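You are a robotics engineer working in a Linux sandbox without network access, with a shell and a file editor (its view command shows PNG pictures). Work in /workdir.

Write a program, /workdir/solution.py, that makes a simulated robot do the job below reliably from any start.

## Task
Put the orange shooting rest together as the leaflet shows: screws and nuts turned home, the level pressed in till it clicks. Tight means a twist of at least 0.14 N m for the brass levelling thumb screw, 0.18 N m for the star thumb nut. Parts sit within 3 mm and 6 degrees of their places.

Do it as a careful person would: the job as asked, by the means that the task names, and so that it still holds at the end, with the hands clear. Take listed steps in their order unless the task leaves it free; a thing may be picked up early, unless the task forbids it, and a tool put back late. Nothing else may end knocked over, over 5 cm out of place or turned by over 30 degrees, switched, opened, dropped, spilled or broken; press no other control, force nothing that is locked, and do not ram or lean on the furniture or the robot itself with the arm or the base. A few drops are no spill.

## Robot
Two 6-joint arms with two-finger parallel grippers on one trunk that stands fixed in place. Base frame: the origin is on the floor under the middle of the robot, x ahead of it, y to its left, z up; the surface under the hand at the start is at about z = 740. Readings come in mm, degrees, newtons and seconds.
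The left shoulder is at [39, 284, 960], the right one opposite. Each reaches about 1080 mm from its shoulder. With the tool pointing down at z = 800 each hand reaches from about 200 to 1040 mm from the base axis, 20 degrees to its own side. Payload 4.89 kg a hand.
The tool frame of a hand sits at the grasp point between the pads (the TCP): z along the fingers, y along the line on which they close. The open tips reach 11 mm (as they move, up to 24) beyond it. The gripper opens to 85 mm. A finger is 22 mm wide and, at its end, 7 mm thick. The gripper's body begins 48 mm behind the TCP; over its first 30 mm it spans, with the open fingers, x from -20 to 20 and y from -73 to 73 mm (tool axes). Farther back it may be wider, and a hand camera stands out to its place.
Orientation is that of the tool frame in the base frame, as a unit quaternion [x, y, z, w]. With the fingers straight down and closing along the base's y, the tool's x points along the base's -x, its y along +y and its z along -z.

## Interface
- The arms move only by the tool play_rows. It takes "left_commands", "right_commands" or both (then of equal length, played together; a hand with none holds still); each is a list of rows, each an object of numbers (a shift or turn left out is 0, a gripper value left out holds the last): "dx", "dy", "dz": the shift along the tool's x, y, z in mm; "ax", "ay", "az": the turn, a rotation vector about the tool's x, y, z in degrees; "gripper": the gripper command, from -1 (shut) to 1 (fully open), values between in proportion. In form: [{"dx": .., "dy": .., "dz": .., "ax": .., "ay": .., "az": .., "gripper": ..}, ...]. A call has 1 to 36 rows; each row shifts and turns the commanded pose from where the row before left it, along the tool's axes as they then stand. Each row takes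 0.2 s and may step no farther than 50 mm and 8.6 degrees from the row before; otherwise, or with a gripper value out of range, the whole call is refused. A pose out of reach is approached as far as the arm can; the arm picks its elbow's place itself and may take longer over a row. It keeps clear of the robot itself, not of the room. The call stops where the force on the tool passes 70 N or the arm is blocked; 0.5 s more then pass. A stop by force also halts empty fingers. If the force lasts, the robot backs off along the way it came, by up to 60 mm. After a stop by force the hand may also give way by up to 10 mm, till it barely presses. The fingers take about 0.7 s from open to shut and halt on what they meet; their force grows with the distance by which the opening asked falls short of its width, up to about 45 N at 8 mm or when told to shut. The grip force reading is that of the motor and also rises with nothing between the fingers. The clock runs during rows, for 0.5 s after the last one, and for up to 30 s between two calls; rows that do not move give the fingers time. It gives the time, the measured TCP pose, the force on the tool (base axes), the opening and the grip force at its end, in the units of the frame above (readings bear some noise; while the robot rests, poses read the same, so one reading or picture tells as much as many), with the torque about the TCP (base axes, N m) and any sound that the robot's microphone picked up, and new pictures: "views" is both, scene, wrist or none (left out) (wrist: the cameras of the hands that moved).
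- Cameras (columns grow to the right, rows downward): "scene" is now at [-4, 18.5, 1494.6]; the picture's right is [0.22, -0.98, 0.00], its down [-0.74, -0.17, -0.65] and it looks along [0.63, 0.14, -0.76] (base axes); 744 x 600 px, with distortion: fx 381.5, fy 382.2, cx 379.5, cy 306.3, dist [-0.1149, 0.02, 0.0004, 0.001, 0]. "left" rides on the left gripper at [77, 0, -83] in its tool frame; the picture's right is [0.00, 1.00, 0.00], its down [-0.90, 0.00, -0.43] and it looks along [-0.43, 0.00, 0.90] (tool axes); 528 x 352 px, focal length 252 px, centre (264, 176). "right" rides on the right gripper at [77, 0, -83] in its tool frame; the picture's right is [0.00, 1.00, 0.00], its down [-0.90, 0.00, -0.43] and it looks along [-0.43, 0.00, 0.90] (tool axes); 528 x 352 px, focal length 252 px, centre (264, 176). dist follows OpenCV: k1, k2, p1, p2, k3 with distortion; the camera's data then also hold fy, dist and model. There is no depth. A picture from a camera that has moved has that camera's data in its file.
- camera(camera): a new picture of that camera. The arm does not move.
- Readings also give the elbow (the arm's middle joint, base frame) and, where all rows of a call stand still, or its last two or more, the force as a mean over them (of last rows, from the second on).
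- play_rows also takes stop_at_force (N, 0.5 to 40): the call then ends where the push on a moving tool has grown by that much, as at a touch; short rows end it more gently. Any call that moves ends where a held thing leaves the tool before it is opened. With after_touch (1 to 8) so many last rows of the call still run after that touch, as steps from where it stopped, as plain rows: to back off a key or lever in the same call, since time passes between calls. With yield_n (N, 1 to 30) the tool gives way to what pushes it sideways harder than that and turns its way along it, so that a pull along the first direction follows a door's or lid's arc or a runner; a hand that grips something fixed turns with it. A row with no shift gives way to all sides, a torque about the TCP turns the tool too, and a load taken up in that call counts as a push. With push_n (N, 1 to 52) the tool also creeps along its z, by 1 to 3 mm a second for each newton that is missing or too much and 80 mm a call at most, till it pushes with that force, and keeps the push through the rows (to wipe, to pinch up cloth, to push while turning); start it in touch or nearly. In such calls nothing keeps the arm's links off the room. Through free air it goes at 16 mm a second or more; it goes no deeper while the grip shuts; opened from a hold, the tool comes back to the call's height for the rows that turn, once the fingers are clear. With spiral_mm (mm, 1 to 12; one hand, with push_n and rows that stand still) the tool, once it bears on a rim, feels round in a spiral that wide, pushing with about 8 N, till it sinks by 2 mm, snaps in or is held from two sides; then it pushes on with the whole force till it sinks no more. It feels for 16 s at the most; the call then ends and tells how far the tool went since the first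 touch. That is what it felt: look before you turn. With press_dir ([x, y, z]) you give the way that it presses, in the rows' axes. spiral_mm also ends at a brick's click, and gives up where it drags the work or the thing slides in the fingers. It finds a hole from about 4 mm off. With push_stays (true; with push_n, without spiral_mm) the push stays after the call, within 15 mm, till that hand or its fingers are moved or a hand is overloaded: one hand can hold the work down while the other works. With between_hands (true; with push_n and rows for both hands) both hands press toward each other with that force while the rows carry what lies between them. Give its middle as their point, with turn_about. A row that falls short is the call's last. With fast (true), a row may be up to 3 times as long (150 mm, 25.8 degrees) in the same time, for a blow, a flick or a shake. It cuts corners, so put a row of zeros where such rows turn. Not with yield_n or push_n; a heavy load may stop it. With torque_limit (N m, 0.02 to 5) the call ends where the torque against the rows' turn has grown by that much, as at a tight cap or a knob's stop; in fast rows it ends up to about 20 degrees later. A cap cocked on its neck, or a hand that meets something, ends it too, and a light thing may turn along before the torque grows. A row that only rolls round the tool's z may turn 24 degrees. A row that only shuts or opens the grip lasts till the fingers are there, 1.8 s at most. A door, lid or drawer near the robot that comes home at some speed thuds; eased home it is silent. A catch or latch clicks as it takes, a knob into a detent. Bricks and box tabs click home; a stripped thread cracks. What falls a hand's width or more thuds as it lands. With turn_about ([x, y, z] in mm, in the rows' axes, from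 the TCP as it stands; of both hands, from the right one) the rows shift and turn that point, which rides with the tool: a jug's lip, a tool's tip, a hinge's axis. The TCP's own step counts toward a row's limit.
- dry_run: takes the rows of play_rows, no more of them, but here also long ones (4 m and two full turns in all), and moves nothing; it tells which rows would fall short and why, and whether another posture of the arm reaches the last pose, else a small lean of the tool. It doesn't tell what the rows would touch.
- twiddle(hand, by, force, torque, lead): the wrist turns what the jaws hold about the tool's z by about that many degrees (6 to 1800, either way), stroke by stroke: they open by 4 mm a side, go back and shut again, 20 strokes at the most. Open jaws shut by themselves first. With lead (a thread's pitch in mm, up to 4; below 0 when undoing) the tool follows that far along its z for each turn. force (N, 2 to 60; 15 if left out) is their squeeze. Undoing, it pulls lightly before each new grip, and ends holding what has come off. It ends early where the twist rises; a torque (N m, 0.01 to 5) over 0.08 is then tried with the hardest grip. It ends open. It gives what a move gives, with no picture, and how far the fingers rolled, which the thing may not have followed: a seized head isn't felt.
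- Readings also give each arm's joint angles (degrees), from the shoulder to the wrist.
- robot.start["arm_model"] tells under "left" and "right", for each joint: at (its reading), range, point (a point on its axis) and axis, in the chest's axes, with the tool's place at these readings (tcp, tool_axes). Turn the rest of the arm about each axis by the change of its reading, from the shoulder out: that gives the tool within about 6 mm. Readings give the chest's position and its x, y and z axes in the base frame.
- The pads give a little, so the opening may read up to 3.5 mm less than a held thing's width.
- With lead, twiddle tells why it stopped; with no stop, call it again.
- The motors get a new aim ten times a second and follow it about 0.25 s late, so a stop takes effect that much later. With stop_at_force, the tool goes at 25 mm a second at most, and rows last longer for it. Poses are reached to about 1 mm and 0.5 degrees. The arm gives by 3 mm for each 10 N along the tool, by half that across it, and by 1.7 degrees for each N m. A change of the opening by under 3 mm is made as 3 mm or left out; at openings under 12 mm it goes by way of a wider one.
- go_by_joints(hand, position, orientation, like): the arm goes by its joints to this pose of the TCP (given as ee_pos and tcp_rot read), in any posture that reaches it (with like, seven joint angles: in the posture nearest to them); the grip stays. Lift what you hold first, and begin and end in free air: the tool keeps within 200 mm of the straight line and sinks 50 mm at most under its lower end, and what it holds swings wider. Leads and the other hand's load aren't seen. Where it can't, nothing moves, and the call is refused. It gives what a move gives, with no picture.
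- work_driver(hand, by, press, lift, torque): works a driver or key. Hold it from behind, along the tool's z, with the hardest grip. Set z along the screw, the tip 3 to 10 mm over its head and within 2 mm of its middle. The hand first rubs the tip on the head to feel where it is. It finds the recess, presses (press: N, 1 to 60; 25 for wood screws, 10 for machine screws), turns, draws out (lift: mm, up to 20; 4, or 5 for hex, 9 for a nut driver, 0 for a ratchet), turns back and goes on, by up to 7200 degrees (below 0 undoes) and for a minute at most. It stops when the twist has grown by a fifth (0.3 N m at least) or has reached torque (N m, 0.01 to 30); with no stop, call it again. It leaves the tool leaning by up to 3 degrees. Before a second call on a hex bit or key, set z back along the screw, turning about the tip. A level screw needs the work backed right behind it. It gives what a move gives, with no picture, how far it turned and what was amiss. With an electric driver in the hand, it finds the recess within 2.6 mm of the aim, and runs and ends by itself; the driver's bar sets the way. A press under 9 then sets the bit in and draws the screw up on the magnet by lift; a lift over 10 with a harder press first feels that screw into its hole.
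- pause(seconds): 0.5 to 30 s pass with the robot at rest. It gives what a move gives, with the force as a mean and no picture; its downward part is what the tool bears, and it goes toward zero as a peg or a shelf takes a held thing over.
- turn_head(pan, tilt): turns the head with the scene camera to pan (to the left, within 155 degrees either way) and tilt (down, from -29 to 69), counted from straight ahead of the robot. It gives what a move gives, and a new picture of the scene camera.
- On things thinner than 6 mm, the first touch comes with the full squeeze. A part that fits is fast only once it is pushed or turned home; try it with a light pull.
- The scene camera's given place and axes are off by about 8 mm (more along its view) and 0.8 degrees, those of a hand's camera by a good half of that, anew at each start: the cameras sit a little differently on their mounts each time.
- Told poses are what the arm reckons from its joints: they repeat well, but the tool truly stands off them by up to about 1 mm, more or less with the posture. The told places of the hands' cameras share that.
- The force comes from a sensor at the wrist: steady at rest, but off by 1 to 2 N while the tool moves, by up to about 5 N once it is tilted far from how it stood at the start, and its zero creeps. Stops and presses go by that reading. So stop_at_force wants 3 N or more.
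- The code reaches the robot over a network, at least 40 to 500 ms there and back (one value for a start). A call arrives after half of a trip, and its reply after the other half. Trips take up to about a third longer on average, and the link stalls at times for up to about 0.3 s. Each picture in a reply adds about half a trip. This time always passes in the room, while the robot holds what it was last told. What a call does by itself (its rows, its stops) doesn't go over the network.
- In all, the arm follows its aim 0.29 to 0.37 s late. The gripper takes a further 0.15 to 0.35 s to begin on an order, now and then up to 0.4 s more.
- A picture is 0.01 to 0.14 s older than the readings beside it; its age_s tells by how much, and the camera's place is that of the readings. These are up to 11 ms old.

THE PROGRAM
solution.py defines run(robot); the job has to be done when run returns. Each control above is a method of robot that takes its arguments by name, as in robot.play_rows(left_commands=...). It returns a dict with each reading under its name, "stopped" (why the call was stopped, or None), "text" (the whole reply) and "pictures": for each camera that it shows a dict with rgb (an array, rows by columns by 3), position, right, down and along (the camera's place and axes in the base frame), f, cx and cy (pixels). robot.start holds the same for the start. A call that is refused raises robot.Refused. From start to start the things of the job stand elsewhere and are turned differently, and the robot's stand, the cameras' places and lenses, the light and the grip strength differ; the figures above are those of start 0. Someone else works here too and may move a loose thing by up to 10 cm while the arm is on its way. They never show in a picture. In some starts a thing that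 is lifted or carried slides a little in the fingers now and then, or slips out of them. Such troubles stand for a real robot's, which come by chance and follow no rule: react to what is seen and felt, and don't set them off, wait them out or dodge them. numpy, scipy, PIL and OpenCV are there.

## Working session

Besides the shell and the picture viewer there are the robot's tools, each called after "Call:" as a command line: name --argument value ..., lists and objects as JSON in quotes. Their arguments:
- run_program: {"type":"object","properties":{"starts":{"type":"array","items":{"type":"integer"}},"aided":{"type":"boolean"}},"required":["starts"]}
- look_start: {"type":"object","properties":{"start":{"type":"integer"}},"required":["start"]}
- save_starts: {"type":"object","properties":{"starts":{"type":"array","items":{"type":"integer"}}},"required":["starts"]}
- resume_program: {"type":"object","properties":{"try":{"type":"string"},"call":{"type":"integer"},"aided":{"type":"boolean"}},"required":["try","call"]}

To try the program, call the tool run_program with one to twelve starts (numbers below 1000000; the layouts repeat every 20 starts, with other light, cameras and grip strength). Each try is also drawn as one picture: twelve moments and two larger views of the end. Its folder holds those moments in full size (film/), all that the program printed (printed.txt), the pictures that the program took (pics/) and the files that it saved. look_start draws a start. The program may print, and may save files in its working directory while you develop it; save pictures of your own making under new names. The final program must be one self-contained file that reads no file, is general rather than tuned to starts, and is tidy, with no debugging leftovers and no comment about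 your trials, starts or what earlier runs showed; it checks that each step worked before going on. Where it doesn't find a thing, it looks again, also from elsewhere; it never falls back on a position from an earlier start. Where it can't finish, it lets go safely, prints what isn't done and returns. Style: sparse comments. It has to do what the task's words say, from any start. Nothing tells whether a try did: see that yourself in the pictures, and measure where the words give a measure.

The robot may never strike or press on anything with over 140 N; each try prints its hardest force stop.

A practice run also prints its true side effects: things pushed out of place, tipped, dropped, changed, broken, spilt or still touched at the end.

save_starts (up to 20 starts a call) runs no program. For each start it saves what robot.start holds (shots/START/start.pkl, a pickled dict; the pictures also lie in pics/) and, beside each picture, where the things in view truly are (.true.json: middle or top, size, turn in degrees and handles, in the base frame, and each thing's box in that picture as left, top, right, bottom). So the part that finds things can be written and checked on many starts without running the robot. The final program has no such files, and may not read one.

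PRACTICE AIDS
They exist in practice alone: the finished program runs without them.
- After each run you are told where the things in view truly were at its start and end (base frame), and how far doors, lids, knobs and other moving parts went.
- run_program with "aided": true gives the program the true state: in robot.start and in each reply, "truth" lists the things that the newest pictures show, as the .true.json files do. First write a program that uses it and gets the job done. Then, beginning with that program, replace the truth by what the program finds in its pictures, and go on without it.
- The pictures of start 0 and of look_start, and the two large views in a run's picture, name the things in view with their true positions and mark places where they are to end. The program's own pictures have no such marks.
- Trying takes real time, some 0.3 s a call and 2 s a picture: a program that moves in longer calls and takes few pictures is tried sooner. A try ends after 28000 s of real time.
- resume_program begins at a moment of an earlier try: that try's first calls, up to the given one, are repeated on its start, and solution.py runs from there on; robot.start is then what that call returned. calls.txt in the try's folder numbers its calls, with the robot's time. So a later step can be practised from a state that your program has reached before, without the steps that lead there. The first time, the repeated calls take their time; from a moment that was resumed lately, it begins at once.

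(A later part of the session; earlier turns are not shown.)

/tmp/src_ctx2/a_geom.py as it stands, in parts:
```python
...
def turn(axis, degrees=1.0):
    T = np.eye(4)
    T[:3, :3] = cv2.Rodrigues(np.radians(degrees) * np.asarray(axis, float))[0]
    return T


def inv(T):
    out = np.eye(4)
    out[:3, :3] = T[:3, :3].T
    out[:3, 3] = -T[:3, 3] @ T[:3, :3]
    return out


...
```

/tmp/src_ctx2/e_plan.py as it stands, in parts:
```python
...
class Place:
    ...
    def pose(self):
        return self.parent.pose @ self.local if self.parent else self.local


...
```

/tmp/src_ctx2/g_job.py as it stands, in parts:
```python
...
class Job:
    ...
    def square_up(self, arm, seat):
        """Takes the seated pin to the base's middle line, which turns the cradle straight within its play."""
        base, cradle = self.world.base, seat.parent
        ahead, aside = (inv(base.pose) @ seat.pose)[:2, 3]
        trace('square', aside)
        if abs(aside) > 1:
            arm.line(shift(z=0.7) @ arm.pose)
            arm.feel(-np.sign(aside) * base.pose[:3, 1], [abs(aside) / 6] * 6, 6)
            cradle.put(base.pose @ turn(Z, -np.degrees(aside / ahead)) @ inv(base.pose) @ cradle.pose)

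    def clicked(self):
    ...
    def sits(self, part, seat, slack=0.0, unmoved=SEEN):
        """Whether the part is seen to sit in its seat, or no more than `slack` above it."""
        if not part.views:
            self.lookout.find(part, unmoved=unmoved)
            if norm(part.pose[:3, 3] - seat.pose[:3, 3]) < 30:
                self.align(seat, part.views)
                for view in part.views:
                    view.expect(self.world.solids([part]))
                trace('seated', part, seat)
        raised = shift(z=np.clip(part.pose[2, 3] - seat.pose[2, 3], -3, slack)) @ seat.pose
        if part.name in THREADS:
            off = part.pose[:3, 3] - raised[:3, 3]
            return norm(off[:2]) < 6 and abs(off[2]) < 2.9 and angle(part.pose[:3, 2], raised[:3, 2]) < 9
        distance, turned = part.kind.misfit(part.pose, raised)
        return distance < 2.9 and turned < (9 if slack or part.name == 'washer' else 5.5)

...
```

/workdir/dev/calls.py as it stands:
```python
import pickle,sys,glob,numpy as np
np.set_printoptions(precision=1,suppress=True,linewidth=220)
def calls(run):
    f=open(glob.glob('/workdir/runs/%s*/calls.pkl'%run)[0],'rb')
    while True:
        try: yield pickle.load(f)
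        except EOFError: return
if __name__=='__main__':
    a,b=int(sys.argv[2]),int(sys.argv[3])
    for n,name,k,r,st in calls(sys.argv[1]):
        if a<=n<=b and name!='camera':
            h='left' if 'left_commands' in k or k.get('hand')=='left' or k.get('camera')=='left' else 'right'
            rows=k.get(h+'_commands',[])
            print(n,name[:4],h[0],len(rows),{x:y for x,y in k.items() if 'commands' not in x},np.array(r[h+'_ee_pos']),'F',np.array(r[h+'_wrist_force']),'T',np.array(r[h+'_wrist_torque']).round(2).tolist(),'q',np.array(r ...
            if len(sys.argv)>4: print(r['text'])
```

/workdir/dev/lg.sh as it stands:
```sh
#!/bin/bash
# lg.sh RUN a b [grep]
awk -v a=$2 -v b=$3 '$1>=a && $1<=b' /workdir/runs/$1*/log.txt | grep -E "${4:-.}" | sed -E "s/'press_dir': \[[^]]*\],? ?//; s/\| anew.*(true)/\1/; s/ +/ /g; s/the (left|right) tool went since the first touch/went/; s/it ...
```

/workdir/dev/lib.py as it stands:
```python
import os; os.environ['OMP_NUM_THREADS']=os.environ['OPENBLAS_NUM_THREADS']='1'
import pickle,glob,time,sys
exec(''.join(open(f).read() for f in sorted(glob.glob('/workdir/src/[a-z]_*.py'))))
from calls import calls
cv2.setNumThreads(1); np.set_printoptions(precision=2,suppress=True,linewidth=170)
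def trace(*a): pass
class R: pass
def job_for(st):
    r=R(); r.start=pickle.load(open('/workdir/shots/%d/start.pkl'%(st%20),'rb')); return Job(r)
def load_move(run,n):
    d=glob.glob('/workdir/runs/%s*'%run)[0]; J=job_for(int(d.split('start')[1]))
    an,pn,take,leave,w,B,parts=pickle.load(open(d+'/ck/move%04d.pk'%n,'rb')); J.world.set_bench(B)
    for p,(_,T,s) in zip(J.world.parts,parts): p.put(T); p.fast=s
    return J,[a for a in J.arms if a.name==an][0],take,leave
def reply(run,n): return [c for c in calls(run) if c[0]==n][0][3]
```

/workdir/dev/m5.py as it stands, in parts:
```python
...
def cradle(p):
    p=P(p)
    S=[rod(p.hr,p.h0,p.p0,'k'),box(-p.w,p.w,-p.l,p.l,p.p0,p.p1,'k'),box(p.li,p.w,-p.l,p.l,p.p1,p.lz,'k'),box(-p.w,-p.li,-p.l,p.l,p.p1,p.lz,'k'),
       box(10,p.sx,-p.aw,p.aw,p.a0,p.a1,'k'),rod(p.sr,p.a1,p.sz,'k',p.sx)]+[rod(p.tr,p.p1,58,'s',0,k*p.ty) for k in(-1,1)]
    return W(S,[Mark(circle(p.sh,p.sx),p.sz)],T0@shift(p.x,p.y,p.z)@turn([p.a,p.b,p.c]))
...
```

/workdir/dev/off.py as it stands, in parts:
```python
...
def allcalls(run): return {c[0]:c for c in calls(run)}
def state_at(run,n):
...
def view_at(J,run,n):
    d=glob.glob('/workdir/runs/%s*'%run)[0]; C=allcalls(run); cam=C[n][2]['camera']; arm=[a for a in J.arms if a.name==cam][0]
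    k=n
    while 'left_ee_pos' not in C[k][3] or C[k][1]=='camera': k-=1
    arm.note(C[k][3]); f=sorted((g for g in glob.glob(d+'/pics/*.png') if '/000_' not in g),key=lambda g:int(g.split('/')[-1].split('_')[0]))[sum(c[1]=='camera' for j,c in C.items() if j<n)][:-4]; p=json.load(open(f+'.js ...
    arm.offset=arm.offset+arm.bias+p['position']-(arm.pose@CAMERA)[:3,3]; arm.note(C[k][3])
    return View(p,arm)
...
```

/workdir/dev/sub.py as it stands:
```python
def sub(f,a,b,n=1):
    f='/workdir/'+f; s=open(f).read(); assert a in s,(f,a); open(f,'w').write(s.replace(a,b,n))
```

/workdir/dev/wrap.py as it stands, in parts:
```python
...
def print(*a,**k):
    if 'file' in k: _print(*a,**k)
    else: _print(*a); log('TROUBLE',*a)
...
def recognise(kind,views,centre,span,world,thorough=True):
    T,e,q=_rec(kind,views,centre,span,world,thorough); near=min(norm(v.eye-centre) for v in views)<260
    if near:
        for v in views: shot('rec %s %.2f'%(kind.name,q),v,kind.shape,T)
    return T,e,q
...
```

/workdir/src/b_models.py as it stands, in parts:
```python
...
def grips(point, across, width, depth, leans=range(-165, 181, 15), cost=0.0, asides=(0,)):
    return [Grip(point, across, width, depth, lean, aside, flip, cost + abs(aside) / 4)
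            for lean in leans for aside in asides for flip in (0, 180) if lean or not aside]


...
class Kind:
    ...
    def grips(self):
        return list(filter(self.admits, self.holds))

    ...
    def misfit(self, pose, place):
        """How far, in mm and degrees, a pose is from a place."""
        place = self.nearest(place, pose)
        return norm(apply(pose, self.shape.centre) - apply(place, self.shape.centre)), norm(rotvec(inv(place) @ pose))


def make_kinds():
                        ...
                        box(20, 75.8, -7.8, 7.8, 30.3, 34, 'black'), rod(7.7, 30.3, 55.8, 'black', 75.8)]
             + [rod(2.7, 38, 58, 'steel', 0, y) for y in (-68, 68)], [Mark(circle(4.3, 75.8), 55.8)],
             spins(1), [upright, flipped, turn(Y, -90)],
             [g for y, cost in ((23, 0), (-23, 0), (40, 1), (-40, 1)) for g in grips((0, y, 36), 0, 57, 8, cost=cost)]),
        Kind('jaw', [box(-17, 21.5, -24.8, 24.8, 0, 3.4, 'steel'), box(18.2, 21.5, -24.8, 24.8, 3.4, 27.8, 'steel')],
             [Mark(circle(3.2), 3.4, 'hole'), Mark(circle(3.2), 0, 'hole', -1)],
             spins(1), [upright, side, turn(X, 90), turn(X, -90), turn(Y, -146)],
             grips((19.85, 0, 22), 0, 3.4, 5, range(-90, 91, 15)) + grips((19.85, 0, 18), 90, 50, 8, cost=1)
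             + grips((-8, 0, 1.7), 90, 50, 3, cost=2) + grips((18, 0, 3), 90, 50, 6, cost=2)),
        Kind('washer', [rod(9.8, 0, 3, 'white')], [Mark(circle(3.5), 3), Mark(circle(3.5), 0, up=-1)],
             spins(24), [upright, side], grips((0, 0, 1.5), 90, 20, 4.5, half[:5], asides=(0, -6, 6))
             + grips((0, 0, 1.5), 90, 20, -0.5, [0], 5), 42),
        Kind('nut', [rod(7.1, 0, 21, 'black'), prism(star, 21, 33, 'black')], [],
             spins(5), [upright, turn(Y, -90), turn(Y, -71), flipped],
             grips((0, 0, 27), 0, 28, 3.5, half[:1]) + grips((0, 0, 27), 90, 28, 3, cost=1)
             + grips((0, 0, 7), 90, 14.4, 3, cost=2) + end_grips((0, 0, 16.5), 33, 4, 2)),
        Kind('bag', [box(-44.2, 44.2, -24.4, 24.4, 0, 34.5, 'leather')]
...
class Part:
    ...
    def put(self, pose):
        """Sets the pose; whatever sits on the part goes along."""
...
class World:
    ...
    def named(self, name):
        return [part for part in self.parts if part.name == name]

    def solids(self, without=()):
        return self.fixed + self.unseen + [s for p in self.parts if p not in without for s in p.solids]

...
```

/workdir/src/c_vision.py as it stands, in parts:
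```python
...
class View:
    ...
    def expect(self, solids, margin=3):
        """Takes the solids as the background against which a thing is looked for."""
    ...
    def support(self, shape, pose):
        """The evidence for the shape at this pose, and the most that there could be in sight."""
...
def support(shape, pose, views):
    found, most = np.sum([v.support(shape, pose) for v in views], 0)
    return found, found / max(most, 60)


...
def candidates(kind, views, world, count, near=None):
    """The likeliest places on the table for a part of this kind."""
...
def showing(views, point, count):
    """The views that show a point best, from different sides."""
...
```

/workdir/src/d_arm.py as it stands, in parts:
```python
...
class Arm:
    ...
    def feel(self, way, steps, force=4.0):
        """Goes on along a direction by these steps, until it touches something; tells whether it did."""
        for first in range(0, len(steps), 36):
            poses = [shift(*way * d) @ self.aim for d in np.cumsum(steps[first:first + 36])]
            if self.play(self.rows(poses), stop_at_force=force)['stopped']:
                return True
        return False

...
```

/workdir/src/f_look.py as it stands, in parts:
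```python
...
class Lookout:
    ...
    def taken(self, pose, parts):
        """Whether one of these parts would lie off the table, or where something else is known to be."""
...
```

View /workdir/pics/a.png

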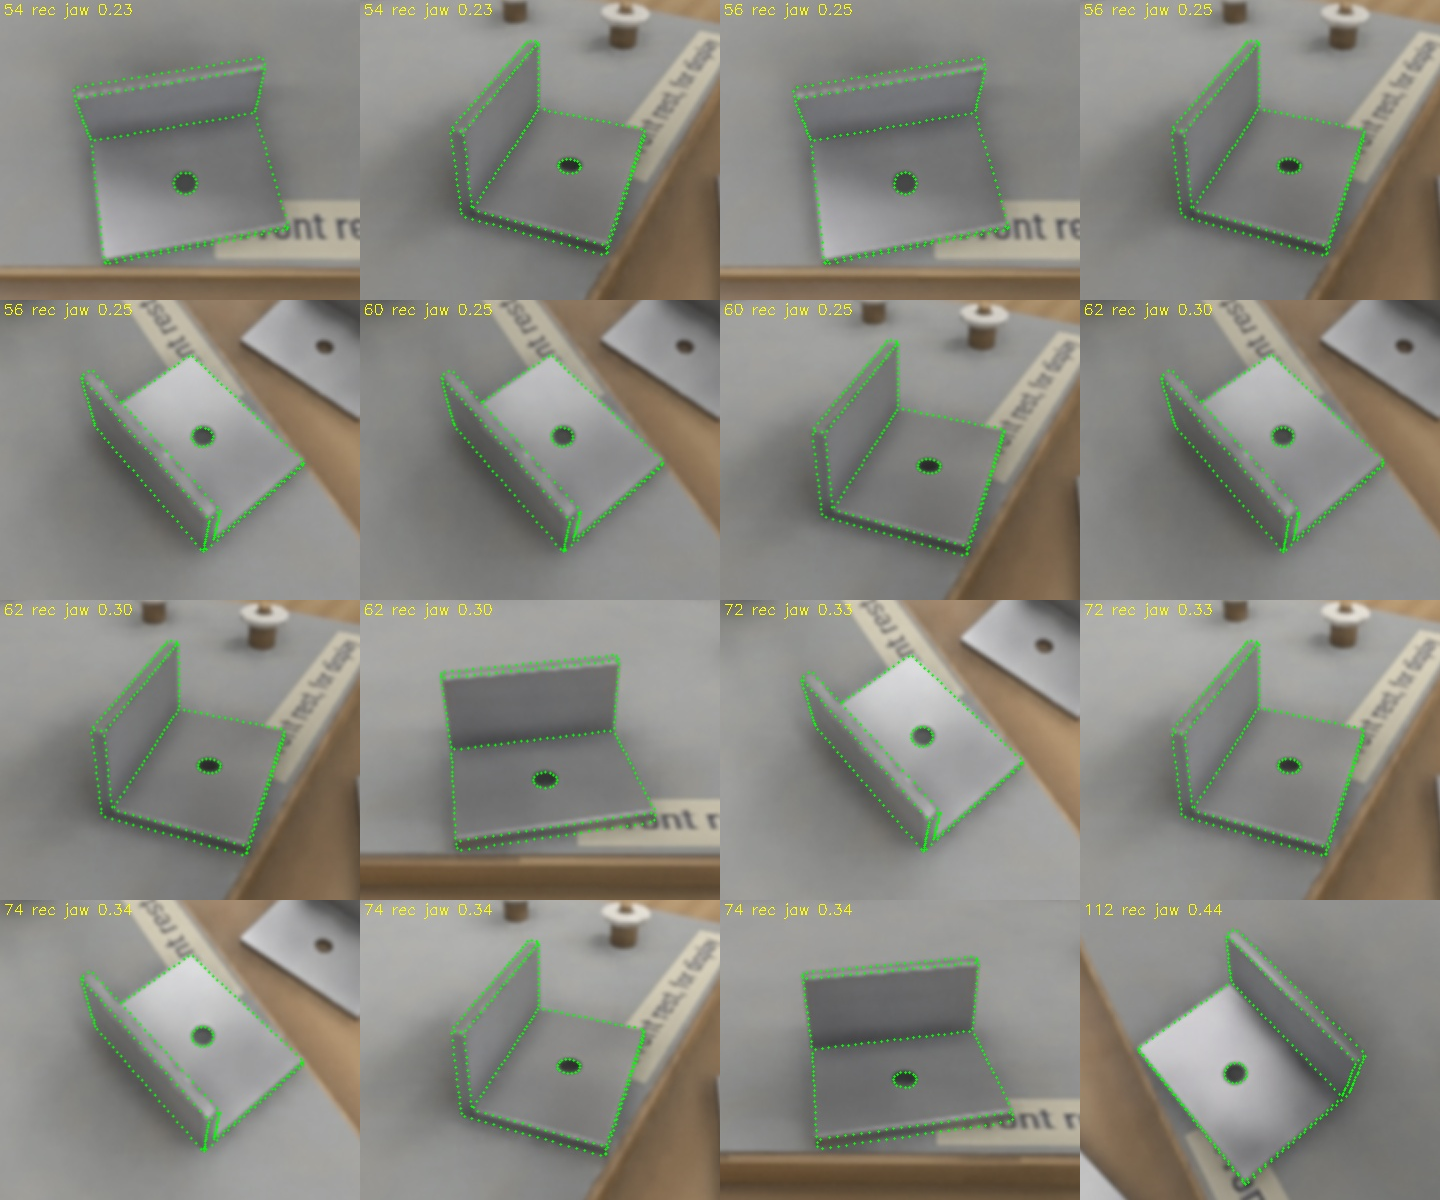

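```bash
cd /workdir/dev && cat > t4.py <<'E'
from off import *
import lib
runs=sorted(d.split('/')[-1] for d in glob.glob('/workdir/runs/030*')+glob.glob('/workdir/runs/027*'))[int(sys.argv[1])::2]
for run in runs:
    d='/workdir/runs/'+run; n=min(int(f[-8:-4]) for f in glob.glob(d+'/ck/[0-9]*.pkl'))
    J=state_at(run,n); W=J.world; C=allcalls(run); jaws=W.named('jaw'); kind=jaws[0].kind
    cams=[k for k in range(47) if k in C and C[k][1]=='camera']
    wide=[view_at(J,run,k) for i,k in enumerate(cams) if i in (0,1) or 6<=i<12 or i>=16]
    true=[j.pose for j in jaws]; out=[]
    for v in wide: v.expect(W.solids(jaws))
    fits=[]
    for point in candidates(kind,wide,W,7):
        ch=showing(wide,point,3)
        if ch:
            kind.shape.contrast=1; T,e,q=recognise(kind,ch,point,12,W,True)
            kind.shape.contrast=0.7; q2=support(kind.shape,T,ch)[1]
            m=min(kind.misfit(T,t)[0] for t in true)
            if not J.lookout.taken(T,jaws): out.append('%s%.2f/%.2f'%('T' if m<5 else 'n' if m<25 else 'F',q,q2))
    print(run,' '.join(out),flush=True)
E
(python t4.py 0 > /tmp/o0 & python t4.py 1 > /tmp/o1; wait); cat /tmp/o0 /tmp/o1
```

```text
027_start101 T0.82/0.83 T0.60/0.63 F-0.07/0.03 F-0.08/0.02 F-0.22/-0.11 F-0.15/-0.05 F0.14/0.22
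027_start106 T0.80/0.81 T0.75/0.76 F0.00/0.11 F-0.27/-0.15 F0.14/0.21 F-0.24/-0.15
027_start110 T0.80/0.81 T0.79/0.81 F-0.25/-0.13 F0.15/0.22 F-0.04/0.05 F0.06/0.14 F0.00/0.09
027_start112 T0.70/0.72 T0.76/0.78 F0.23/0.30 F0.00/0.10 F-0.09/0.00 F-0.16/-0.05 F0.04/0.12
030_start115 T0.72/0.74 T0.68/0.70 F-0.03/0.06 F-0.23/-0.12 F-0.08/0.01 F0.09/0.16 F0.06/0.15
030_start118 T0.78/0.80 T0.60/0.64 F0.13/0.20 F-0.31/-0.17 F0.11/0.18 F-0.08/0.02 F-0.15/-0.06
030_start126 T0.80/0.82 T0.81/0.82 F-0.03/0.07 F0.03/0.13 F-0.28/-0.16 F-0.05/0.05
030_start131 T0.82/0.83 F-0.07/0.02 F0.02/0.12 T0.60/0.64 F-0.22/-0.09 T0.60/0.64 F0.13/0.21
027_start103 T0.82/0.83 F-0.01/0.08 F0.07/0.15 F-0.01/0.08 T0.59/0.64 T0.59/0.64 F-0.20/-0.09
027_start107 T0.81/0.83 F-0.05/0.05 F-0.03/0.06 T0.61/0.65 F-0.27/-0.15 F-0.16/-0.07 F-0.17/-0.06
027_start111 T0.81/0.82 F-0.02/0.07 F0.02/0.12 F0.01/0.11 T0.68/0.71 T0.68/0.71 F-0.27/-0.16
027_start113 T0.84/0.85 F-0.10/0.01 F-0.00/0.10 T0.38/0.44 F-0.28/-0.16 T0.49/0.55 F0.12/0.20
030_start116 n0.42/0.47 F-0.02/0.08 F0.20/0.27 T0.50/0.55 T0.45/0.50 F-0.30/-0.18 F0.04/0.11
030_start119 T0.84/0.85 F-0.05/0.06 F-0.04/0.06 T0.41/0.47 F-0.23/-0.11 T0.40/0.46 F0.08/0.16
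030_start130 T0.73/0.75 T0.73/0.75 F-0.30/-0.17 F0.03/0.12 F0.17/0.23 F-0.10/0.00 F-0.17/-0.08
030_start132 T0.73/0.75 T0.79/0.80 F0.24/0.30 F-0.01/0.08 F-0.13/-0.03 F0.03/0.12 F0.10/0.17
```

```bash
cd /workdir && cat > /tmp/e3.py <<'E'
import sys; sys.path.insert(0,'/workdir/dev')
from sub import sub
sub('src/b_models.py',"+ grips((18, 0, 3), 90, 50, 6, cost=2)),","+ grips((18, 0, 3), 90, 50, 6, cost=2), contrast=0.8),")
sub('src/g_job.py',"""        base, cradle = self.world.base, seat.parent
        ahead, aside = (inv(base.pose) @ seat.pose)[:2, 3]
""","""        world, cradle = self.world, seat.parent
        # The first survey is the finer measure, unless the base has been pushed since.
        base = world.bench if world.base.kind.misfit(world.base.pose, world.bench)[0] < 4 else world.base.pose
        ahead, aside = (inv(base) @ seat.pose)[:2, 3]
""")
sub('src/g_job.py',"""            arm.feel(-np.sign(aside) * base.pose[:3, 1], [abs(aside) / 6] * 6, 6)
            cradle.put(base.pose @ turn(Z, -np.degrees(aside / ahead)) @ inv(base.pose) @ cradle.pose)
""","""            arm.feel(-np.sign(aside) * base[:3, 1], [abs(aside) / 6] * 6, 6)
            cradle.put(base @ turn(Z, -np.degrees(aside / ahead)) @ inv(base) @ cradle.pose)
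""")
sub('src/g_job.py',"turned < (9 if slack or part.name == 'washer' else 5.5)","turned < (9 if slack else {'washer': 9, 'wheel': 4}.get(part.name, 5.5))")
E
python /tmp/e3.py && ./build.sh; W=200 dev/lg.sh 030_start131 0 9999 'wheel|height' | grep -A8 -m1 'study wheel'; W=200 dev/lg.sh 030_start130 0 9999 'washer' | head -20
```

```text
built
284 1134 study wheel kept 894 0.59 [-35.7 345.2 8.5] tilt 1 yaw 0 | anew 894 0.59 [-35.7 345.1 8.4] tilt 1 yaw 0 
284 1134 MOVE wheel left w 52 lean 0 tilt 1>0 from [-35.7 345.2 8.5] tilt 1 yaw 0 to [-0.9 0.2 60.2] tilt 0 yaw 0 
287 1139 reach wheel q 0.54 [ 0.3 0.2 -0.5] 
299 1165 still wheel q 0.18 [0.3 0. 0.4] [ 0.3 1.3 -0.2] 
301 1172 height 2.5 0 12
302 1174 height 2.2
309 1186 study wheel kept 918 0.59 [-0.6 0.3 60. ] tilt 0 yaw -5 | anew 920 0.58 [-0.6 0.3 60. ] tilt 0 yaw -5 
309 1186 SEATED wheel [-0.6 0.3 60. ] tilt 0 yaw -5 misfit 0.5 5.2 [-0.1 0.4 0.3] 
336 1246 height 2.3 0 48
46 71 missing screw screw screw level ring wheel column cradle jaw jaw washer washer nut nut bag pin
433 1315 study washer kept 212 0.66 [ -80. -385.1 12.4] tilt 2 yaw 0 | anew 218 0.67 [ -79.9 -385. 12.3] tilt 1 yaw -61 
433 1315 MOVE washer right w 20 lean 0 tilt 2>1 from [ -80. -385.1 12.4] tilt 2 yaw -0 to [ -0.4 68.1 129. ] tilt 1 yaw -89 
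436 1319 reach washer q 0.76 [0. 0.2 0.1] 
445 1340 still washer q 0.23 [0.1 0.2 0.1] [-0. 0.6 0. ] 
456 1366 study washer kept 149 0.59 [ 0. 68.5 130.3] tilt 1 yaw -0 | anew 155 0.60 [ 0.1 68.5 130.3] tilt 3 yaw -105 
456 1366 SEATED washer [ 0. 68.5 130.3] tilt 1 yaw -0 misfit 0.4 0.6 [0. 0.4 0. ] 
462 1379 study washer kept 196 0.61 [-135. -384.8 12. ] tilt 1 yaw -0 | anew 209 0.65 [-135. -384.8 11.8] tilt 4 yaw -147 
462 1379 MOVE washer right w 20 lean 0 tilt 4>1 from [-135. -384.8 11.8] tilt 4 yaw -0 to [ 1.3 -67.4 130.8] tilt 1 yaw 91 
465 1386 reach washer q 0.77 [ 0.2 -0.2 0.1] 
476 1408 still washer q -0.05 [-0.3 -0.2 -0.2] [-0. 0.1 0. ] 
476 1408 SLID? washer q 0.54 [-0.1 -0.5 -3.7] [-0.2 1.9 0. ] 
476 1408 TROUBLE A setback: the washer cannot be put there as it is held.
529 1505 study washer kept 216 0.67 [ -79. -385.5 12.1] tilt 0 yaw -0 | anew 224 0.69 [ -79. -385.4 12. ] tilt 3 yaw -16 
529 1505 MOVE washer right w 20 lean 0 tilt 0>1 from [ -79. -385.5 12.1] tilt 0 yaw -0 to [ 1.2 -67.8 131.2] tilt 1 yaw 91 
532 1512 reach washer q 0.79 [-0.2 0.3 0.2] 
543 1534 still washer q 0.47 [-0.1 0.3 -0.1] [0.1 0.1 0. ] 
554 1554 study washer kept 168 0.62 [ 1.6 -68.5 130.1] tilt 0 yaw -0 | anew 174 0.64 [ 1.8 -68.5 130.2] tilt 3 yaw -91 
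554 1554 SEATED washer [ 1.6 -68.5 130.1] tilt 0 yaw -0 misfit 1.1 0.8 [-0.7 -0.6 -0.7] 
```

Call:
run_program --starts '[140,141,142,143,144,145,147,148]'

```text
start 140: the program ran to its end; ended at 2692 s after 838 calls; force stops 0; side effects: none; picture: runs/031_start140/film.png
truly, at the start (base frame, mm): brass thrust ring middle [630.0, 335.0, 764.0], turned -90.0 degrees; height wheel middle [640.0, 455.0, 767.0], turned -90.0 degrees; square column middle [744.0, 309.0, 803.0], turned 143.0 degrees; black bag cradle middle [734.0, -224.0, 779.0], turned 10.0 degrees; red tipped stop pin middle [760.0, 465.0, 798.0], turned -90.0 degrees; steel side jaw middle [464.0, -57.0, 759.0], turned -30.0 degrees; white nylon washer middle [595.0, -265.0, 765.0], turned -90.0 degrees; steel side jaw middle [477.0, -159.0, 762.0], turned -18.0 degrees; white nylon washer middle [540.0, -265.0, 765.0], turned -90.0 degrees; leather sand bag middle [725.0, -60.0, 780.0], turned 0.0 degrees; brass levelling thumb screw middle [459.0, 470.0, 751.0], turned 143.0 degrees; brass levelling thumb screw middle [455.0, 525.0, 751.0], turned -21.0 degrees; brass levelling thumb screw middle [438.0, 156.0, 755.0], turned -124.0 degrees; round spirit level middle [480.0, 225.0, 749.0], turned 88.0 degrees; star thumb nut middle [470.0, 352.0, 756.0], turned -28.0 degrees; star thumb nut middle [478.0, 3.0, 756.0], turned 58.0 degrees
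truly, at the end (base frame, mm): height wheel middle [675.0, 110.0, 819.0], turned -91.0 degrees; square column middle [675.0, 121.0, 823.0], turned -91.0 degrees; black bag cradle middle [703.0, 121.0, 869.0], turned -91.0 degrees; red tipped stop pin middle [752.0, 120.0, 918.0], turned -120.0 degrees; steel side jaw middle [675.0, 56.0, 892.0], turned -91.0 degrees; steel side jaw middle [677.0, 186.0, 892.0], turned 90.0 degrees; leather sand bag middle [676.0, 121.0, 906.0], turned -90.0 degrees; brass levelling thumb screw middle [738.0, 13.0, 777.0], turned -161.0 degrees; brass levelling thumb screw middle [550.0, 121.0, 777.0], turned -71.0 degrees; brass levelling thumb screw middle [738.0, 229.0, 777.0], turned -160.0 degrees; round spirit level middle [600.0, 121.0, 798.0], turned 72.0 degrees; star thumb nut middle [675.0, 53.0, 901.0], turned -59.0 degrees; star thumb nut middle [677.0, 189.0, 901.0], turned 49.0 degrees; patch tin middle [565.0, 740.0, 767.0], turned -90.0 degrees; brass rod guide middle [565.0, 645.0, 767.0], turned -90.0 degrees; yellow spout cap middle [660.0, 665.0, 772.0], turned -90.0 degrees
A setback: the wheel slipped out of the fingers.
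A setback: the wheel slipped out of the fingers.
A setback: the washer cannot be put there as it is held.

start 141: the program ran to its end; ended at 2231 s after 725 calls; force stops 0; side effects: none; picture: runs/031_start141/film.png
truly, at the start (base frame, mm): brass thrust ring middle [580.0, 235.0, 764.0], turned -90.0 degrees; height wheel middle [590.0, 355.0, 767.0], turned -90.0 degrees; square column middle [726.0, 182.0, 799.0], turned -96.0 degrees; black bag cradle middle [694.0, -314.0, 782.0], turned 116.0 degrees; red tipped stop pin middle [710.0, 365.0, 798.0], turned -90.0 degrees; steel side jaw middle [413.0, -3.0, 760.0], turned 139.0 degrees; white nylon washer middle [545.0, -365.0, 765.0], turned -90.0 degrees; steel side jaw middle [454.0, -259.0, 766.0], turned 15.0 degrees; white nylon washer middle [490.0, -365.0, 765.0], turned -90.0 degrees; leather sand bag middle [656.0, -144.0, 780.0], turned 179.0 degrees; brass levelling thumb screw middle [418.0, 317.0, 751.0], turned -90.0 degrees; brass levelling thumb screw middle [413.0, 377.0, 751.0], turned -100.0 degrees; brass levelling thumb screw middle [447.0, 155.0, 756.0], turned 106.0 degrees; round spirit level middle [406.0, 206.0, 749.0], turned 158.0 degrees; star thumb nut middle [455.0, 197.0, 768.0], turned -93.0 degrees; star thumb nut middle [430.0, -135.0, 756.0], turned 169.0 degrees
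truly, at the end (base frame, mm): brass thrust ring middle [626.0, 20.0, 810.0], turned -115.0 degrees; height wheel middle [625.0, 9.0, 819.0], turned -90.0 degrees; square column middle [625.0, 20.0, 823.0], turned -91.0 degrees; black bag cradle middle [653.0, 20.0, 869.0], turned -91.0 degrees; red tipped stop pin middle [701.0, 19.0, 918.0], turned -105.0 degrees; steel side jaw middle [626.0, 85.0, 892.0], turned 89.0 degrees; white nylon washer middle [626.0, 87.0, 883.0], turned 14.0 degrees; steel side jaw middle [624.0, -45.0, 892.0], turned -91.0 degrees; leather sand bag middle [626.0, 20.0, 906.0], turned -91.0 degrees; brass levelling thumb screw middle [500.0, 20.0, 777.0], turned -129.0 degrees; brass levelling thumb screw middle [688.0, -88.0, 777.0], turned 174.0 degrees; brass levelling thumb screw middle [688.0, 128.0, 777.0], turned 3.0 degrees; round spirit level middle [550.0, 20.0, 798.0], turned 141.0 degrees; star thumb nut middle [626.0, 88.0, 901.0], turned -94.0 degrees; star thumb nut middle [625.0, -48.0, 901.0], turned 155.0 degrees; patch tin middle [515.0, 640.0, 767.0], turned -90.0 degrees

start 142: the program ran to its end; ended at 2069 s after 627 calls; force stops 0; side effects: none; picture: runs/031_start142/film.png
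truly, at the start (base frame, mm): brass thrust ring middle [730.0, 335.0, 764.0], turned -90.0 degrees; height wheel middle [740.0, 455.0, 767.0], turned -90.0 degrees; square column middle [801.0, 344.0, 799.0], turned 27.0 degrees; black bag cradle middle [840.0, -266.0, 784.0], turned 172.0 degrees; red tipped stop pin middle [860.0, 465.0, 798.0], turned -90.0 degrees; steel side jaw middle [584.0, -144.0, 762.0], turned -3.0 degrees; white nylon washer middle [695.0, -265.0, 765.0], turned -90.0 degrees; steel side jaw middle [561.0, -243.0, 754.0], turned -164.0 degrees; white nylon washer middle [640.0, -265.0, 765.0], turned -90.0 degrees; leather sand bag middle [825.0, -60.0, 780.0], turned 0.0 degrees; brass levelling thumb screw middle [557.0, 475.0, 751.0], turned -98.0 degrees; brass levelling thumb screw middle [570.0, 220.0, 755.0], turned -99.0 degrees; brass levelling thumb screw middle [564.0, 499.0, 755.0], turned -2.0 degrees; round spirit level middle [550.0, 25.0, 749.0], turned -72.0 degrees; star thumb nut middle [567.0, 292.0, 756.0], turned 28.0 degrees; star thumb nut middle [587.0, 102.0, 756.0], turned 48.0 degrees
truly, at the end (base frame, mm): height wheel middle [773.0, 110.0, 819.0], turned -91.0 degrees; square column middle [774.0, 121.0, 823.0], turned -1.0 degrees; black bag cradle middle [802.0, 120.0, 869.0], turned -91.0 degrees; red tipped stop pin middle [850.0, 119.0, 918.0], turned -122.0 degrees; steel side jaw middle [776.0, 186.0, 892.0], turned 89.0 degrees; steel side jaw middle [773.0, 56.0, 892.0], turned -92.0 degrees; leather sand bag middle [774.0, 121.0, 906.0], turned -91.0 degrees; brass levelling thumb screw middle [836.0, 229.0, 777.0], turned 48.0 degrees; brass levelling thumb screw middle [838.0, 13.0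, 777.0], turned 57.0 degrees; brass levelling thumb screw middle [649.0, 120.0, 777.0], turned 155.0 degrees; round spirit level middle [699.0, 120.0, 798.0], turned -59.0 degrees; star thumb nut middle [773.0, 53.0, 901.0], turned 14.0 degrees; star thumb nut middle [776.0, 189.0, 901.0], turned 52.0 degrees; patch tin middle [665.0, 740.0, 767.0], turned -90.0 degrees; brass rod guide middle [665.0, 645.0, 767.0], turned -90.0 degrees

start 143: the program ran to its end; ended at 2238 s after 651 calls; force stops 0; side effects: none; picture: runs/031_start143/film.png
truly, at the start (base frame, mm): brass thrust ring middle [630.0, 285.0, 764.0], turned -90.0 degrees; height wheel middle [640.0, 405.0, 767.0], turned -90.0 degrees; square column middle [734.0, 242.0, 799.0], turned -17.0 degrees; black bag cradle middle [782.0, -318.0, 781.0], turned -147.0 degrees; red tipped stop pin middle [760.0, 415.0, 798.0], turned -90.0 degrees; steel side jaw middle [589.0, -251.0, 766.0], turned -121.0 degrees; white nylon washer middle [595.0, -315.0, 765.0], turned -90.0 degrees; steel side jaw middle [470.0, -63.0, 761.0], turned 148.0 degrees; white nylon washer middle [540.0, -315.0, 765.0], turned -90.0 degrees; leather sand bag middle [725.0, -110.0, 780.0], turned 0.0 degrees; brass levelling thumb screw middle [544.0, 281.0, 767.0], turned -65.0 degrees; brass levelling thumb screw middle [436.0, 119.0, 751.0], turned -91.0 degrees; brass levelling thumb screw middle [433.0, 415.0, 751.0], turned -99.0 degrees; round spirit level middle [453.0, 186.0, 749.0], turned -51.0 degrees; star thumb nut middle [442.0, 46.0, 756.0], turned -135.0 degrees; star thumb nut middle [496.0, -161.0, 768.0], turned 130.0 degrees
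truly, at the end (base frame, mm): height wheel middle [675.0, 61.0, 819.0], turned -90.0 degrees; square column middle [675.0, 71.0, 823.0], turned -2.0 degrees; black bag cradle middle [702.0, 70.0, 869.0], turned -91.0 degrees; red tipped stop pin middle [751.0, 70.0, 918.0], turned -122.0 degrees; steel side jaw middle [674.0, 6.0, 892.0], turned -91.0 degrees; steel side jaw middle [677.0, 136.0, 892.0], turned 88.0 degrees; leather sand bag middle [674.0, 71.0, 906.0], turned 89.0 degrees; brass levelling thumb screw middle [550.0, 71.0, 777.0], turned -161.0 degrees; brass levelling thumb screw middle [737.0, -38.0, 777.0], turned -162.0 degrees; brass levelling thumb screw middle [737.0, 179.0, 777.0], turned -161.0 degrees; round spirit level middle [600.0, 71.0, 798.0], turned -53.0 degrees; star thumb nut middle [676.0, 139.0, 901.0], turned -165.0 degrees; star thumb nut middle [673.0, 3.0, 901.0], turned 84.0 degrees; patch tin middle [565.0, 690.0, 767.0], turned -90.0 degrees; brass rod guide middle [565.0, 595.0, 767.0], turned -90.0 degrees; red spout cap middle [660.0, 695.0, 772.0], turned -90.0 degrees

start 144: the program ran to its end; ended at 2268 s after 765 calls; force stops 0; side effects: none; picture: runs/031_start144/film.png
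truly, at the start (base frame, mm): brass thrust ring middle [780.0, 185.0, 764.0], turned -90.0 degrees; height wheel middle [790.0, 305.0, 767.0], turned -90.0 degrees; square column middle [900.0, 190.0, 803.0], turned -90.0 degrees; black bag cradle middle [945.0, -397.0, 781.0], turned -58.0 degrees; red tipped stop pin middle [910.0, 315.0, 798.0], turned -90.0 degrees; steel side jaw middle [610.0, -33.0, 754.0], turned 93.0 degrees; white nylon washer middle [745.0, -415.0, 765.0], turned -90.0 degrees; steel side jaw middle [678.0, -481.0, 762.0], turned -157.0 degrees; white nylon washer middle [690.0, -415.0, 765.0], turned -90.0 degrees; leather sand bag middle [869.0, -235.0, 780.0], turned 21.0 degrees; brass levelling thumb screw middle [649.0, 352.0, 767.0], turned 86.0 degrees; brass levelling thumb screw middle [610.0, 252.0, 751.0], turned 95.0 degrees; brass levelling thumb screw middle [662.0, 131.0, 767.0], turned 77.0 degrees; round spirit level middle [592.0, 185.0, 749.0], turned -99.0 degrees; star thumb nut middle [697.0, -187.0, 768.0], turned 73.0 degrees; star thumb nut middle [585.0, 129.0, 756.0], turned -161.0 degrees
truly, at the end (base frame, mm): brass thrust ring middle [825.0, -29.0, 810.0], turned -90.0 degrees; height wheel middle [825.0, -40.0, 819.0], turned -91.0 degrees; square column middle [825.0, -29.0, 823.0], turned -90.0 degrees; black bag cradle middle [853.0, -29.0, 869.0], turned -90.0 degrees; red tipped stop pin middle [902.0, -29.0, 918.0], turned -134.0 degrees; steel side jaw middle [825.0, -94.0, 892.0], turned -90.0 degrees; steel side jaw middle [825.0, 36.0, 892.0], turned 91.0 degrees; leather sand bag middle [825.0, -28.0, 906.0], turned -89.0 degrees; brass levelling thumb screw middle [700.0, -29.0,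 777.0], turned 163.0 degrees; brass levelling thumb screw middle [888.0, 79.0, 777.0], turned 171.0 degrees; brass levelling thumb screw middle [888.0, -137.0, 777.0], turned 165.0 degrees; round spirit level middle [750.0, -29.0, 798.0], turned -114.0 degrees; star thumb nut middle [826.0, -97.0, 901.0], turned 86.0 degrees; star thumb nut middle [826.0, 39.0, 901.0], turned -160.0 degrees; patch tin middle [715.0, 590.0, 767.0], turned -90.0 degrees
A setback: the bag slipped out of the fingers.
A setback: the pin did not go in.

start 145: the program ran to its end; ended at 2201 s after 683 calls; force stops 0; side effects: none; picture: runs/031_start145/film.png
truly, at the start (base frame, mm): brass thrust ring middle [680.0, 335.0, 764.0], turned -90.0 degrees; height wheel middle [690.0, 455.0, 767.0], turned -90.0 degrees; square column middle [830.0, 262.0, 772.0], turned 51.0 degrees; black bag cradle middle [806.0, -209.0, 782.0], turned -113.0 degrees; red tipped stop pin middle [810.0, 465.0, 798.0], turned -90.0 degrees; steel side jaw middle [537.0, -195.0, 764.0], turned -104.0 degrees; white nylon washer middle [645.0, -265.0, 765.0], turned -90.0 degrees; steel side jaw middle [497.0, -136.0, 754.0], turned -89.0 degrees; white nylon washer middle [590.0, -265.0, 765.0], turned -90.0 degrees; leather sand bag middle [775.0, -60.0, 780.0], turned 0.0 degrees; brass levelling thumb screw middle [503.0, 495.0, 751.0], turned -79.0 degrees; brass levelling thumb screw middle [497.0, 166.0, 751.0], turned 60.0 degrees; brass levelling thumb screw middle [502.0, 285.0, 755.0], turned 45.0 degrees; round spirit level middle [509.0, 188.0, 749.0], turned 30.0 degrees; star thumb nut middle [529.0, 389.0, 756.0], turned 82.0 degrees; star thumb nut middle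 [480.0, -55.0, 756.0], turned -161.0 degrees
truly, at the end (base frame, mm): brass thrust ring middle [725.0, 120.0, 810.0], turned -105.0 degrees; height wheel middle [724.0, 110.0, 819.0], turned -91.0 degrees; square column middle [724.0, 120.0, 823.0], turned 179.0 degrees; black bag cradle middle [752.0, 120.0, 869.0], turned -90.0 degrees; red tipped stop pin middle [800.0, 120.0, 918.0], turned -121.0 degrees; steel side jaw middle [724.0, 55.0, 892.0], turned -91.0 degrees; steel side jaw middle [725.0, 185.0, 892.0], turned 90.0 degrees; leather sand bag middle [725.0, 120.0, 906.0], turned -91.0 degrees; brass levelling thumb screw middle [788.0, 228.0, 777.0], turned -176.0 degrees; brass levelling thumb screw middle [599.0, 121.0, 777.0], turned 93.0 degrees; brass levelling thumb screw middle [786.0, 11.0, 777.0], turned 68.0 degrees; round spirit level middle [649.0, 121.0, 798.0], turned 30.0 degrees; star thumb nut middle [725.0, 188.0, 901.0], turned 50.0 degrees; star thumb nut middle [724.0, 52.0, 901.0], turned -129.0 degrees; patch tin middle [615.0, 740.0, 767.0], turned -90.0 degrees; brass rod guide middle [615.0, 645.0, 767.0], turned -90.0 degrees
A setback: the cradle slipped out of the fingers.

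start 147: the program ran to its end; ended at 2109 s after 627 calls; force stops 0; side effects: none; picture: runs/031_start147/film.png
truly, at the start (base frame, mm): brass thrust ring middle [730.0, 235.0, 764.0], turned -90.0 degrees; height wheel middle [740.0, 355.0, 767.0], turned -90.0 degrees; square column middle [830.0, 182.0, 799.0], turned 1.0 degrees; black bag cradle middle [824.0, -305.0, 775.0], turned -129.0 degrees; red tipped stop pin middle [860.0, 365.0, 798.0], turned -90.0 degrees; steel side jaw middle [656.0, -155.0, 766.0], turned 106.0 degrees; white nylon washer middle [695.0, -365.0, 765.0], turned -90.0 degrees; steel side jaw middle [581.0, -250.0, 762.0], turned 64.0 degrees; white nylon washer middle [640.0, -365.0, 765.0], turned -90.0 degrees; leather sand bag middle [793.0, -158.0, 780.0], turned -3.0 degrees; brass levelling thumb screw middle [560.0, 355.0, 751.0], turned 27.0 degrees; brass levelling thumb screw middle [539.0, 416.0, 751.0], turned -47.0 degrees; brass levelling thumb screw middle [595.0, -53.0, 767.0], turned -161.0 degrees; round spirit level middle [538.0, -25.0, 749.0], turned -35.0 degrees; star thumb nut middle [541.0, 92.0, 756.0], turned 142.0 degrees; star thumb nut middle [538.0, 168.0, 756.0], turned 21.0 degrees
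truly, at the end (base frame, mm): brass thrust ring middle [775.0, 20.0, 810.0], turned -105.0 degrees; height wheel middle [776.0, 10.0, 819.0], turned -90.0 degrees; square column middle [775.0, 21.0, 823.0], turned 0.0 degrees; black bag cradle middle [803.0, 21.0, 869.0], turned -91.0 degrees; red tipped stop pin middle [851.0, 20.0, 918.0], turned -105.0 degrees; steel side jaw middle [776.0, 86.0, 892.0], turned 89.0 degrees; steel side jaw middle [775.0, -44.0, 892.0], turned -91.0 degrees; leather sand bag middle [776.0, 21.0, 906.0], turned 89.0 degrees; brass levelling thumb screw middle [650.0, 20.0, 777.0], turned -99.0 degrees; brass levelling thumb screw middle [837.0, 129.0, 777.0], turned -100.0 degrees; brass levelling thumb screw middle [839.0, -87.0, 777.0], turned -147.0 degrees; round spirit level middle [700.0, 20.0, 798.0], turned -21.0 degrees; star thumb nut middle [775.0, -47.0, 901.0], turned 85.0 degrees; star thumb nut middle [776.0, 89.0, 901.0], turned -24.0 degrees; patch tin middle [665.0, 640.0, 767.0], turned -90.0 degrees; brass rod guide middle [665.0, 545.0, 767.0], turned -90.0 degrees

start 148: the program ran to its end; ended at 2175 s after 705 calls; force stops 0; side effects: none; picture: runs/031_start148/film.png
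truly, at the start (base frame, mm): brass thrust ring middle [680.0, 335.0, 764.0], turned -90.0 degrees; height wheel middle [690.0, 455.0, 767.0], turned -90.0 degrees; square column middle [800.0, 340.0, 803.0], turned -90.0 degrees; black bag cradle middle [803.0, -290.0, 784.0], turned -147.0 degrees; red tipped stop pin middle [810.0, 465.0, 798.0], turned -90.0 degrees; steel side jaw middle [491.0, -261.0, 754.0], turned 72.0 degrees; white nylon washer middle [645.0, -265.0, 765.0], turned -90.0 degrees; steel side jaw middle [513.0, -163.0, 754.0], turned -59.0 degrees; white nylon washer middle [590.0, -265.0, 765.0], turned -90.0 degrees; leather sand bag middle [808.0, -91.0, 780.0], turned -77.0 degrees; brass levelling thumb screw middle [489.0, 460.0, 755.0], turned 86.0 degrees; brass levelling thumb screw middle [478.0, 360.0, 751.0], turned -106.0 degrees; brass levelling thumb screw middle [517.0, 434.0, 754.0], turned 134.0 degrees; round spirit level middle [534.0, 299.0, 749.0], turned 19.0 degrees; star thumb nut middle [482.0, 28.0, 756.0], turned 40.0 degrees; star thumb nut middle [583.0, -125.0, 768.0], turned 114.0 degrees
truly, at the end (base frame, mm): height wheel middle [723.0, 110.0, 819.0], turned -91.0 degrees; square column middle [723.0, 120.0, 823.0], turned -92.0 degrees; black bag cradle middle [750.0, 120.0, 869.0], turned -91.0 degrees; red tipped stop pin middle [799.0, 119.0, 918.0], turned -123.0 degrees; steel side jaw middle [723.0, 55.0, 892.0], turned -91.0 degrees; steel side jaw middle [723.0, 185.0, 892.0], turned 90.0 degrees; leather sand bag middle [724.0, 120.0, 906.0], turned -91.0 degrees; brass levelling thumb screw middle [598.0, 122.0, 777.0], turned -19.0 degrees; brass levelling thumb screw middle [787.0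, 228.0, 776.0], turned -179.0 degrees; brass levelling thumb screw middle [784.0, 11.0, 777.0], turned 80.0 degrees; round spirit level middle [648.0, 121.0, 798.0], turned 0.0 degrees; star thumb nut middle [724.0, 188.0, 901.0], turned 51.0 degrees; star thumb nut middle [722.0, 52.0, 901.0], turned 86.0 degrees; patch tin middle [615.0, 740.0, 767.0], turned -90.0 degrees; brass rod guide middle [615.0, 645.0, 767.0], turned -90.0 degrees; yellow spout cap middle [710.0, 665.0, 772.0], turned -90.0 degrees
A setback: the screw slipped out of the fingers.
```

```bash
cd /workdir; W=190 dev/lg.sh 031_start140 0 9999 'wheel|TROUBLE|left the' | head -24; n=$(grep -m1 'pin did not' runs/031_start144/log.txt | cut -d' ' -f1); W=210 dev/lg.sh 031_start144 $((n-30)) $((n+1)); W=190 dev/lg.sh 031_start144 $((n+1)) 9999 'pin|guide|square|height|missing'
```

```text
46 87 missing screw screw screw level ring wheel column cradle jaw jaw washer washer nut nut bag pin
262 1024 study wheel kept 949 0.61 [-34.9 345. 8.4] tilt 0 yaw 0 | anew 951 0.62 [-34.9 345. 8.4] tilt 0 yaw 0 
262 1024 MOVE wheel left w 52 lean 0 tilt 0>0 from [-34.9 345. 8.4] tilt 0 yaw 0 to [ 0.4 1.1 59.6] tilt 0 yaw 0 
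265 1029 reach wheel q 0.57 [-0.1 0.3 -0.3] 
274 1047 . play l 27 [646.2 466.8 863.1] F [0. 0.2 1.6] gap 23.6 STOP4 the held thing left the tool
274 1047 TROUBLE A setback: the wheel slipped out of the fingers.
319 1140 study wheel kept 80 0.05 [-31.9 345. -1.2] tilt 2 yaw 0 | anew 941 0.59 [-33.7 344.3 8.2] tilt 0 yaw -0 
319 1140 MOVE wheel left w 52 lean 0 tilt 0>0 from [-33.7 344.3 8.2] tilt 0 yaw -0 to [ 0.5 1. 59.9] tilt 0 yaw 0 
322 1145 reach wheel q 0.51 [ 0.3 0.1 -0.4] 
329 1162 . play l 27 [649.9 433.7 895.3] F [-0.1 -0.3 1.6] gap 17.2 STOP8 the held thing left the tool
329 1162 TROUBLE A setback: the wheel slipped out of the fingers.
369 1237 missing wheel
374 1250 study wheel kept 879 0.58 [-35.4 345.7 7.9] tilt 0 yaw 4 | anew 892 0.58 [-35.5 345.7 7.9] tilt 0 yaw 124 
374 1250 MOVE wheel left w 52 lean 0 tilt 0>0 from [-35.4 345.7 7.9] tilt 0 yaw 4 to [ 0.4 1.1 60. ] tilt 0 yaw 0 
377 1257 reach wheel q 0.59 [ 0. -0.1 -0. ] 
387 1280 still wheel q -0.20 [-0. 0.2 -0. ] [-0.1 -0.1 -0.1] 
387 1280 SLID? wheel q 0.59 [-0.5 0.5 8.8] [0.6 0.3 0. ] 
390 1283 still wheel q 0.60 [0.1 0.3 0.1] [-0. 0.2 -0. ] 
399 1300 study wheel kept 949 0.60 [ 0.2 0.3 60. ] tilt 0 yaw 0 | anew 948 0.60 [ 0.3 0.3 60. ] tilt 1 yaw 0 
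399 1300 SEATED wheel [ 0.2 0.3 60. ] tilt 0 yaw 0 misfit 0.6 0.4 [-0.2 -0.5 0.4] 
570 1725 TROUBLE A setback: the washer cannot be put there as it is held.
659 2060 study bag kept 1880 0.63 [ -1.7 1.9 127.9] tilt 1 yaw -89 | anew 1874 0.63 [ -1.8 1.9 127.8] tilt 1 yaw 91 
659 2060 guide [ 0.1 -0.2 -0.1] [-0.1 -0.1 0.2] 
659 2060 guide [-0.4 -0.5 0. ] [-0.9 0.2 0.1] 
659 2060 SEATED bag [ -1.7 1.9 127.9] tilt 1 yaw -89 misfit 2.0 0.5 [1.8 0.9 0.9] 
659 2060 === checkpoint step 15 call 659 pics 147 cpu 60 rss 386
664 2075 study pin kept 426 0.76 [ 85.6 345.9 5.2] tilt 1 yaw -0 | anew 426 0.76 [ 85.6 345.9 5.2] tilt 1 yaw -68 
664 2075 MOVE pin left w 18 lean 30 tilt 30>30 from [ 85.6 345.9 5.2] tilt 1 yaw 0 to [ 75.1 1.5 125.5] tilt 0 yaw 1 
667 2080 reach pin q 0.82 [ 1.3 -1.1 -0.3] 
674 2091 . play l 1 [900.7 313.9 843.9] F [-0.3 1.2 -0.3] gap 18.0 
677 2100 still pin q 0.59 [0.1 0.3 0.1] [-0.3 -0. 0.2] 
677 2100 guide [-0.1 -0.3 -0. ] [0. 0. 0.] 
677 2100 guide [-0.1 0.3 -0.1] [ 0.6 0.4 -0.2] 
681 2106 . play l 34 {'stop_at_force': 4.0} [892.6 -27.2 981.7] F [-0.4 0.2 1. ] gap 18.0 STOP11 touch
681 2106 height 17.4 0 19
682 2108 . play l 6 {'push_n': 8, } [892.9 -27.3 980.6] F [-0.5 0.2 7.5] gap 18.0 
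682 2108 height 16.3
683 2125 . play l 2 {'push_n': 8, 'spiral_mm': 4} [893.2 -27.2 979. ] F [-0.3 0.5 7.7] gap 18.0 went: [0.4, -0.1, -1.5]
683 2125 height 14.7
684 2126 TROUBLE A setback: the pin did not go in.
690 2141 height -0.8 0.0 18
699 2157 guide [ 0.1 0.5 -0.2] [ 0. 0. -0.2] q 0.72
732 2205 missing
737 2216 study pin kept 435 0.76 [ 85.4 345.3 5.1] tilt 0 yaw -0 | anew 438 0.77 [ 85.5 345.3 5.2] tilt 0 yaw -68 
737 2216 MOVE pin left w 18 lean 30 tilt 30>29 from [ 85.4 345.3 5.1] tilt 0 yaw 0 to [ 75. 1.6 125.2] tilt 1 yaw 1 
740 2220 reach pin q 0.83 [ 1. -0.9 -0.3] 
750 2241 still pin q 0.58 [ 0. -0.3 0.1] [-0.1 -0.4 0.1] 
750 2241 guide [ 0.9 -0. 0.4] [-0. 0. -0.7] 
750 2241 guide [ 0.9 -0.3 -0.7] [ 0.3 -0.7 1.2] 
754 2247 height 16.1 0 19
755 2249 height -1.5
755 2249 square 1.3
764 2261 study pin kept 381 0.70 [ 76.7 0.9 125. ] tilt 0 yaw -0 | anew 384 0.71 [ 76.7 0.7 125. ] tilt 0 yaw -66 
764 2261 guide [-0.2 0.1 -0.2] [-0.1 0.1 0.5] 
764 2261 guide [0.2 0.1 0.7] [-0.6 -0.4 -0.1] 
764 2261 SEATED pin [ 76.7 0.9 125. ] tilt 0 yaw 0 misfit 1.0 0.3 [-0. 0.7 -0.4] 
```

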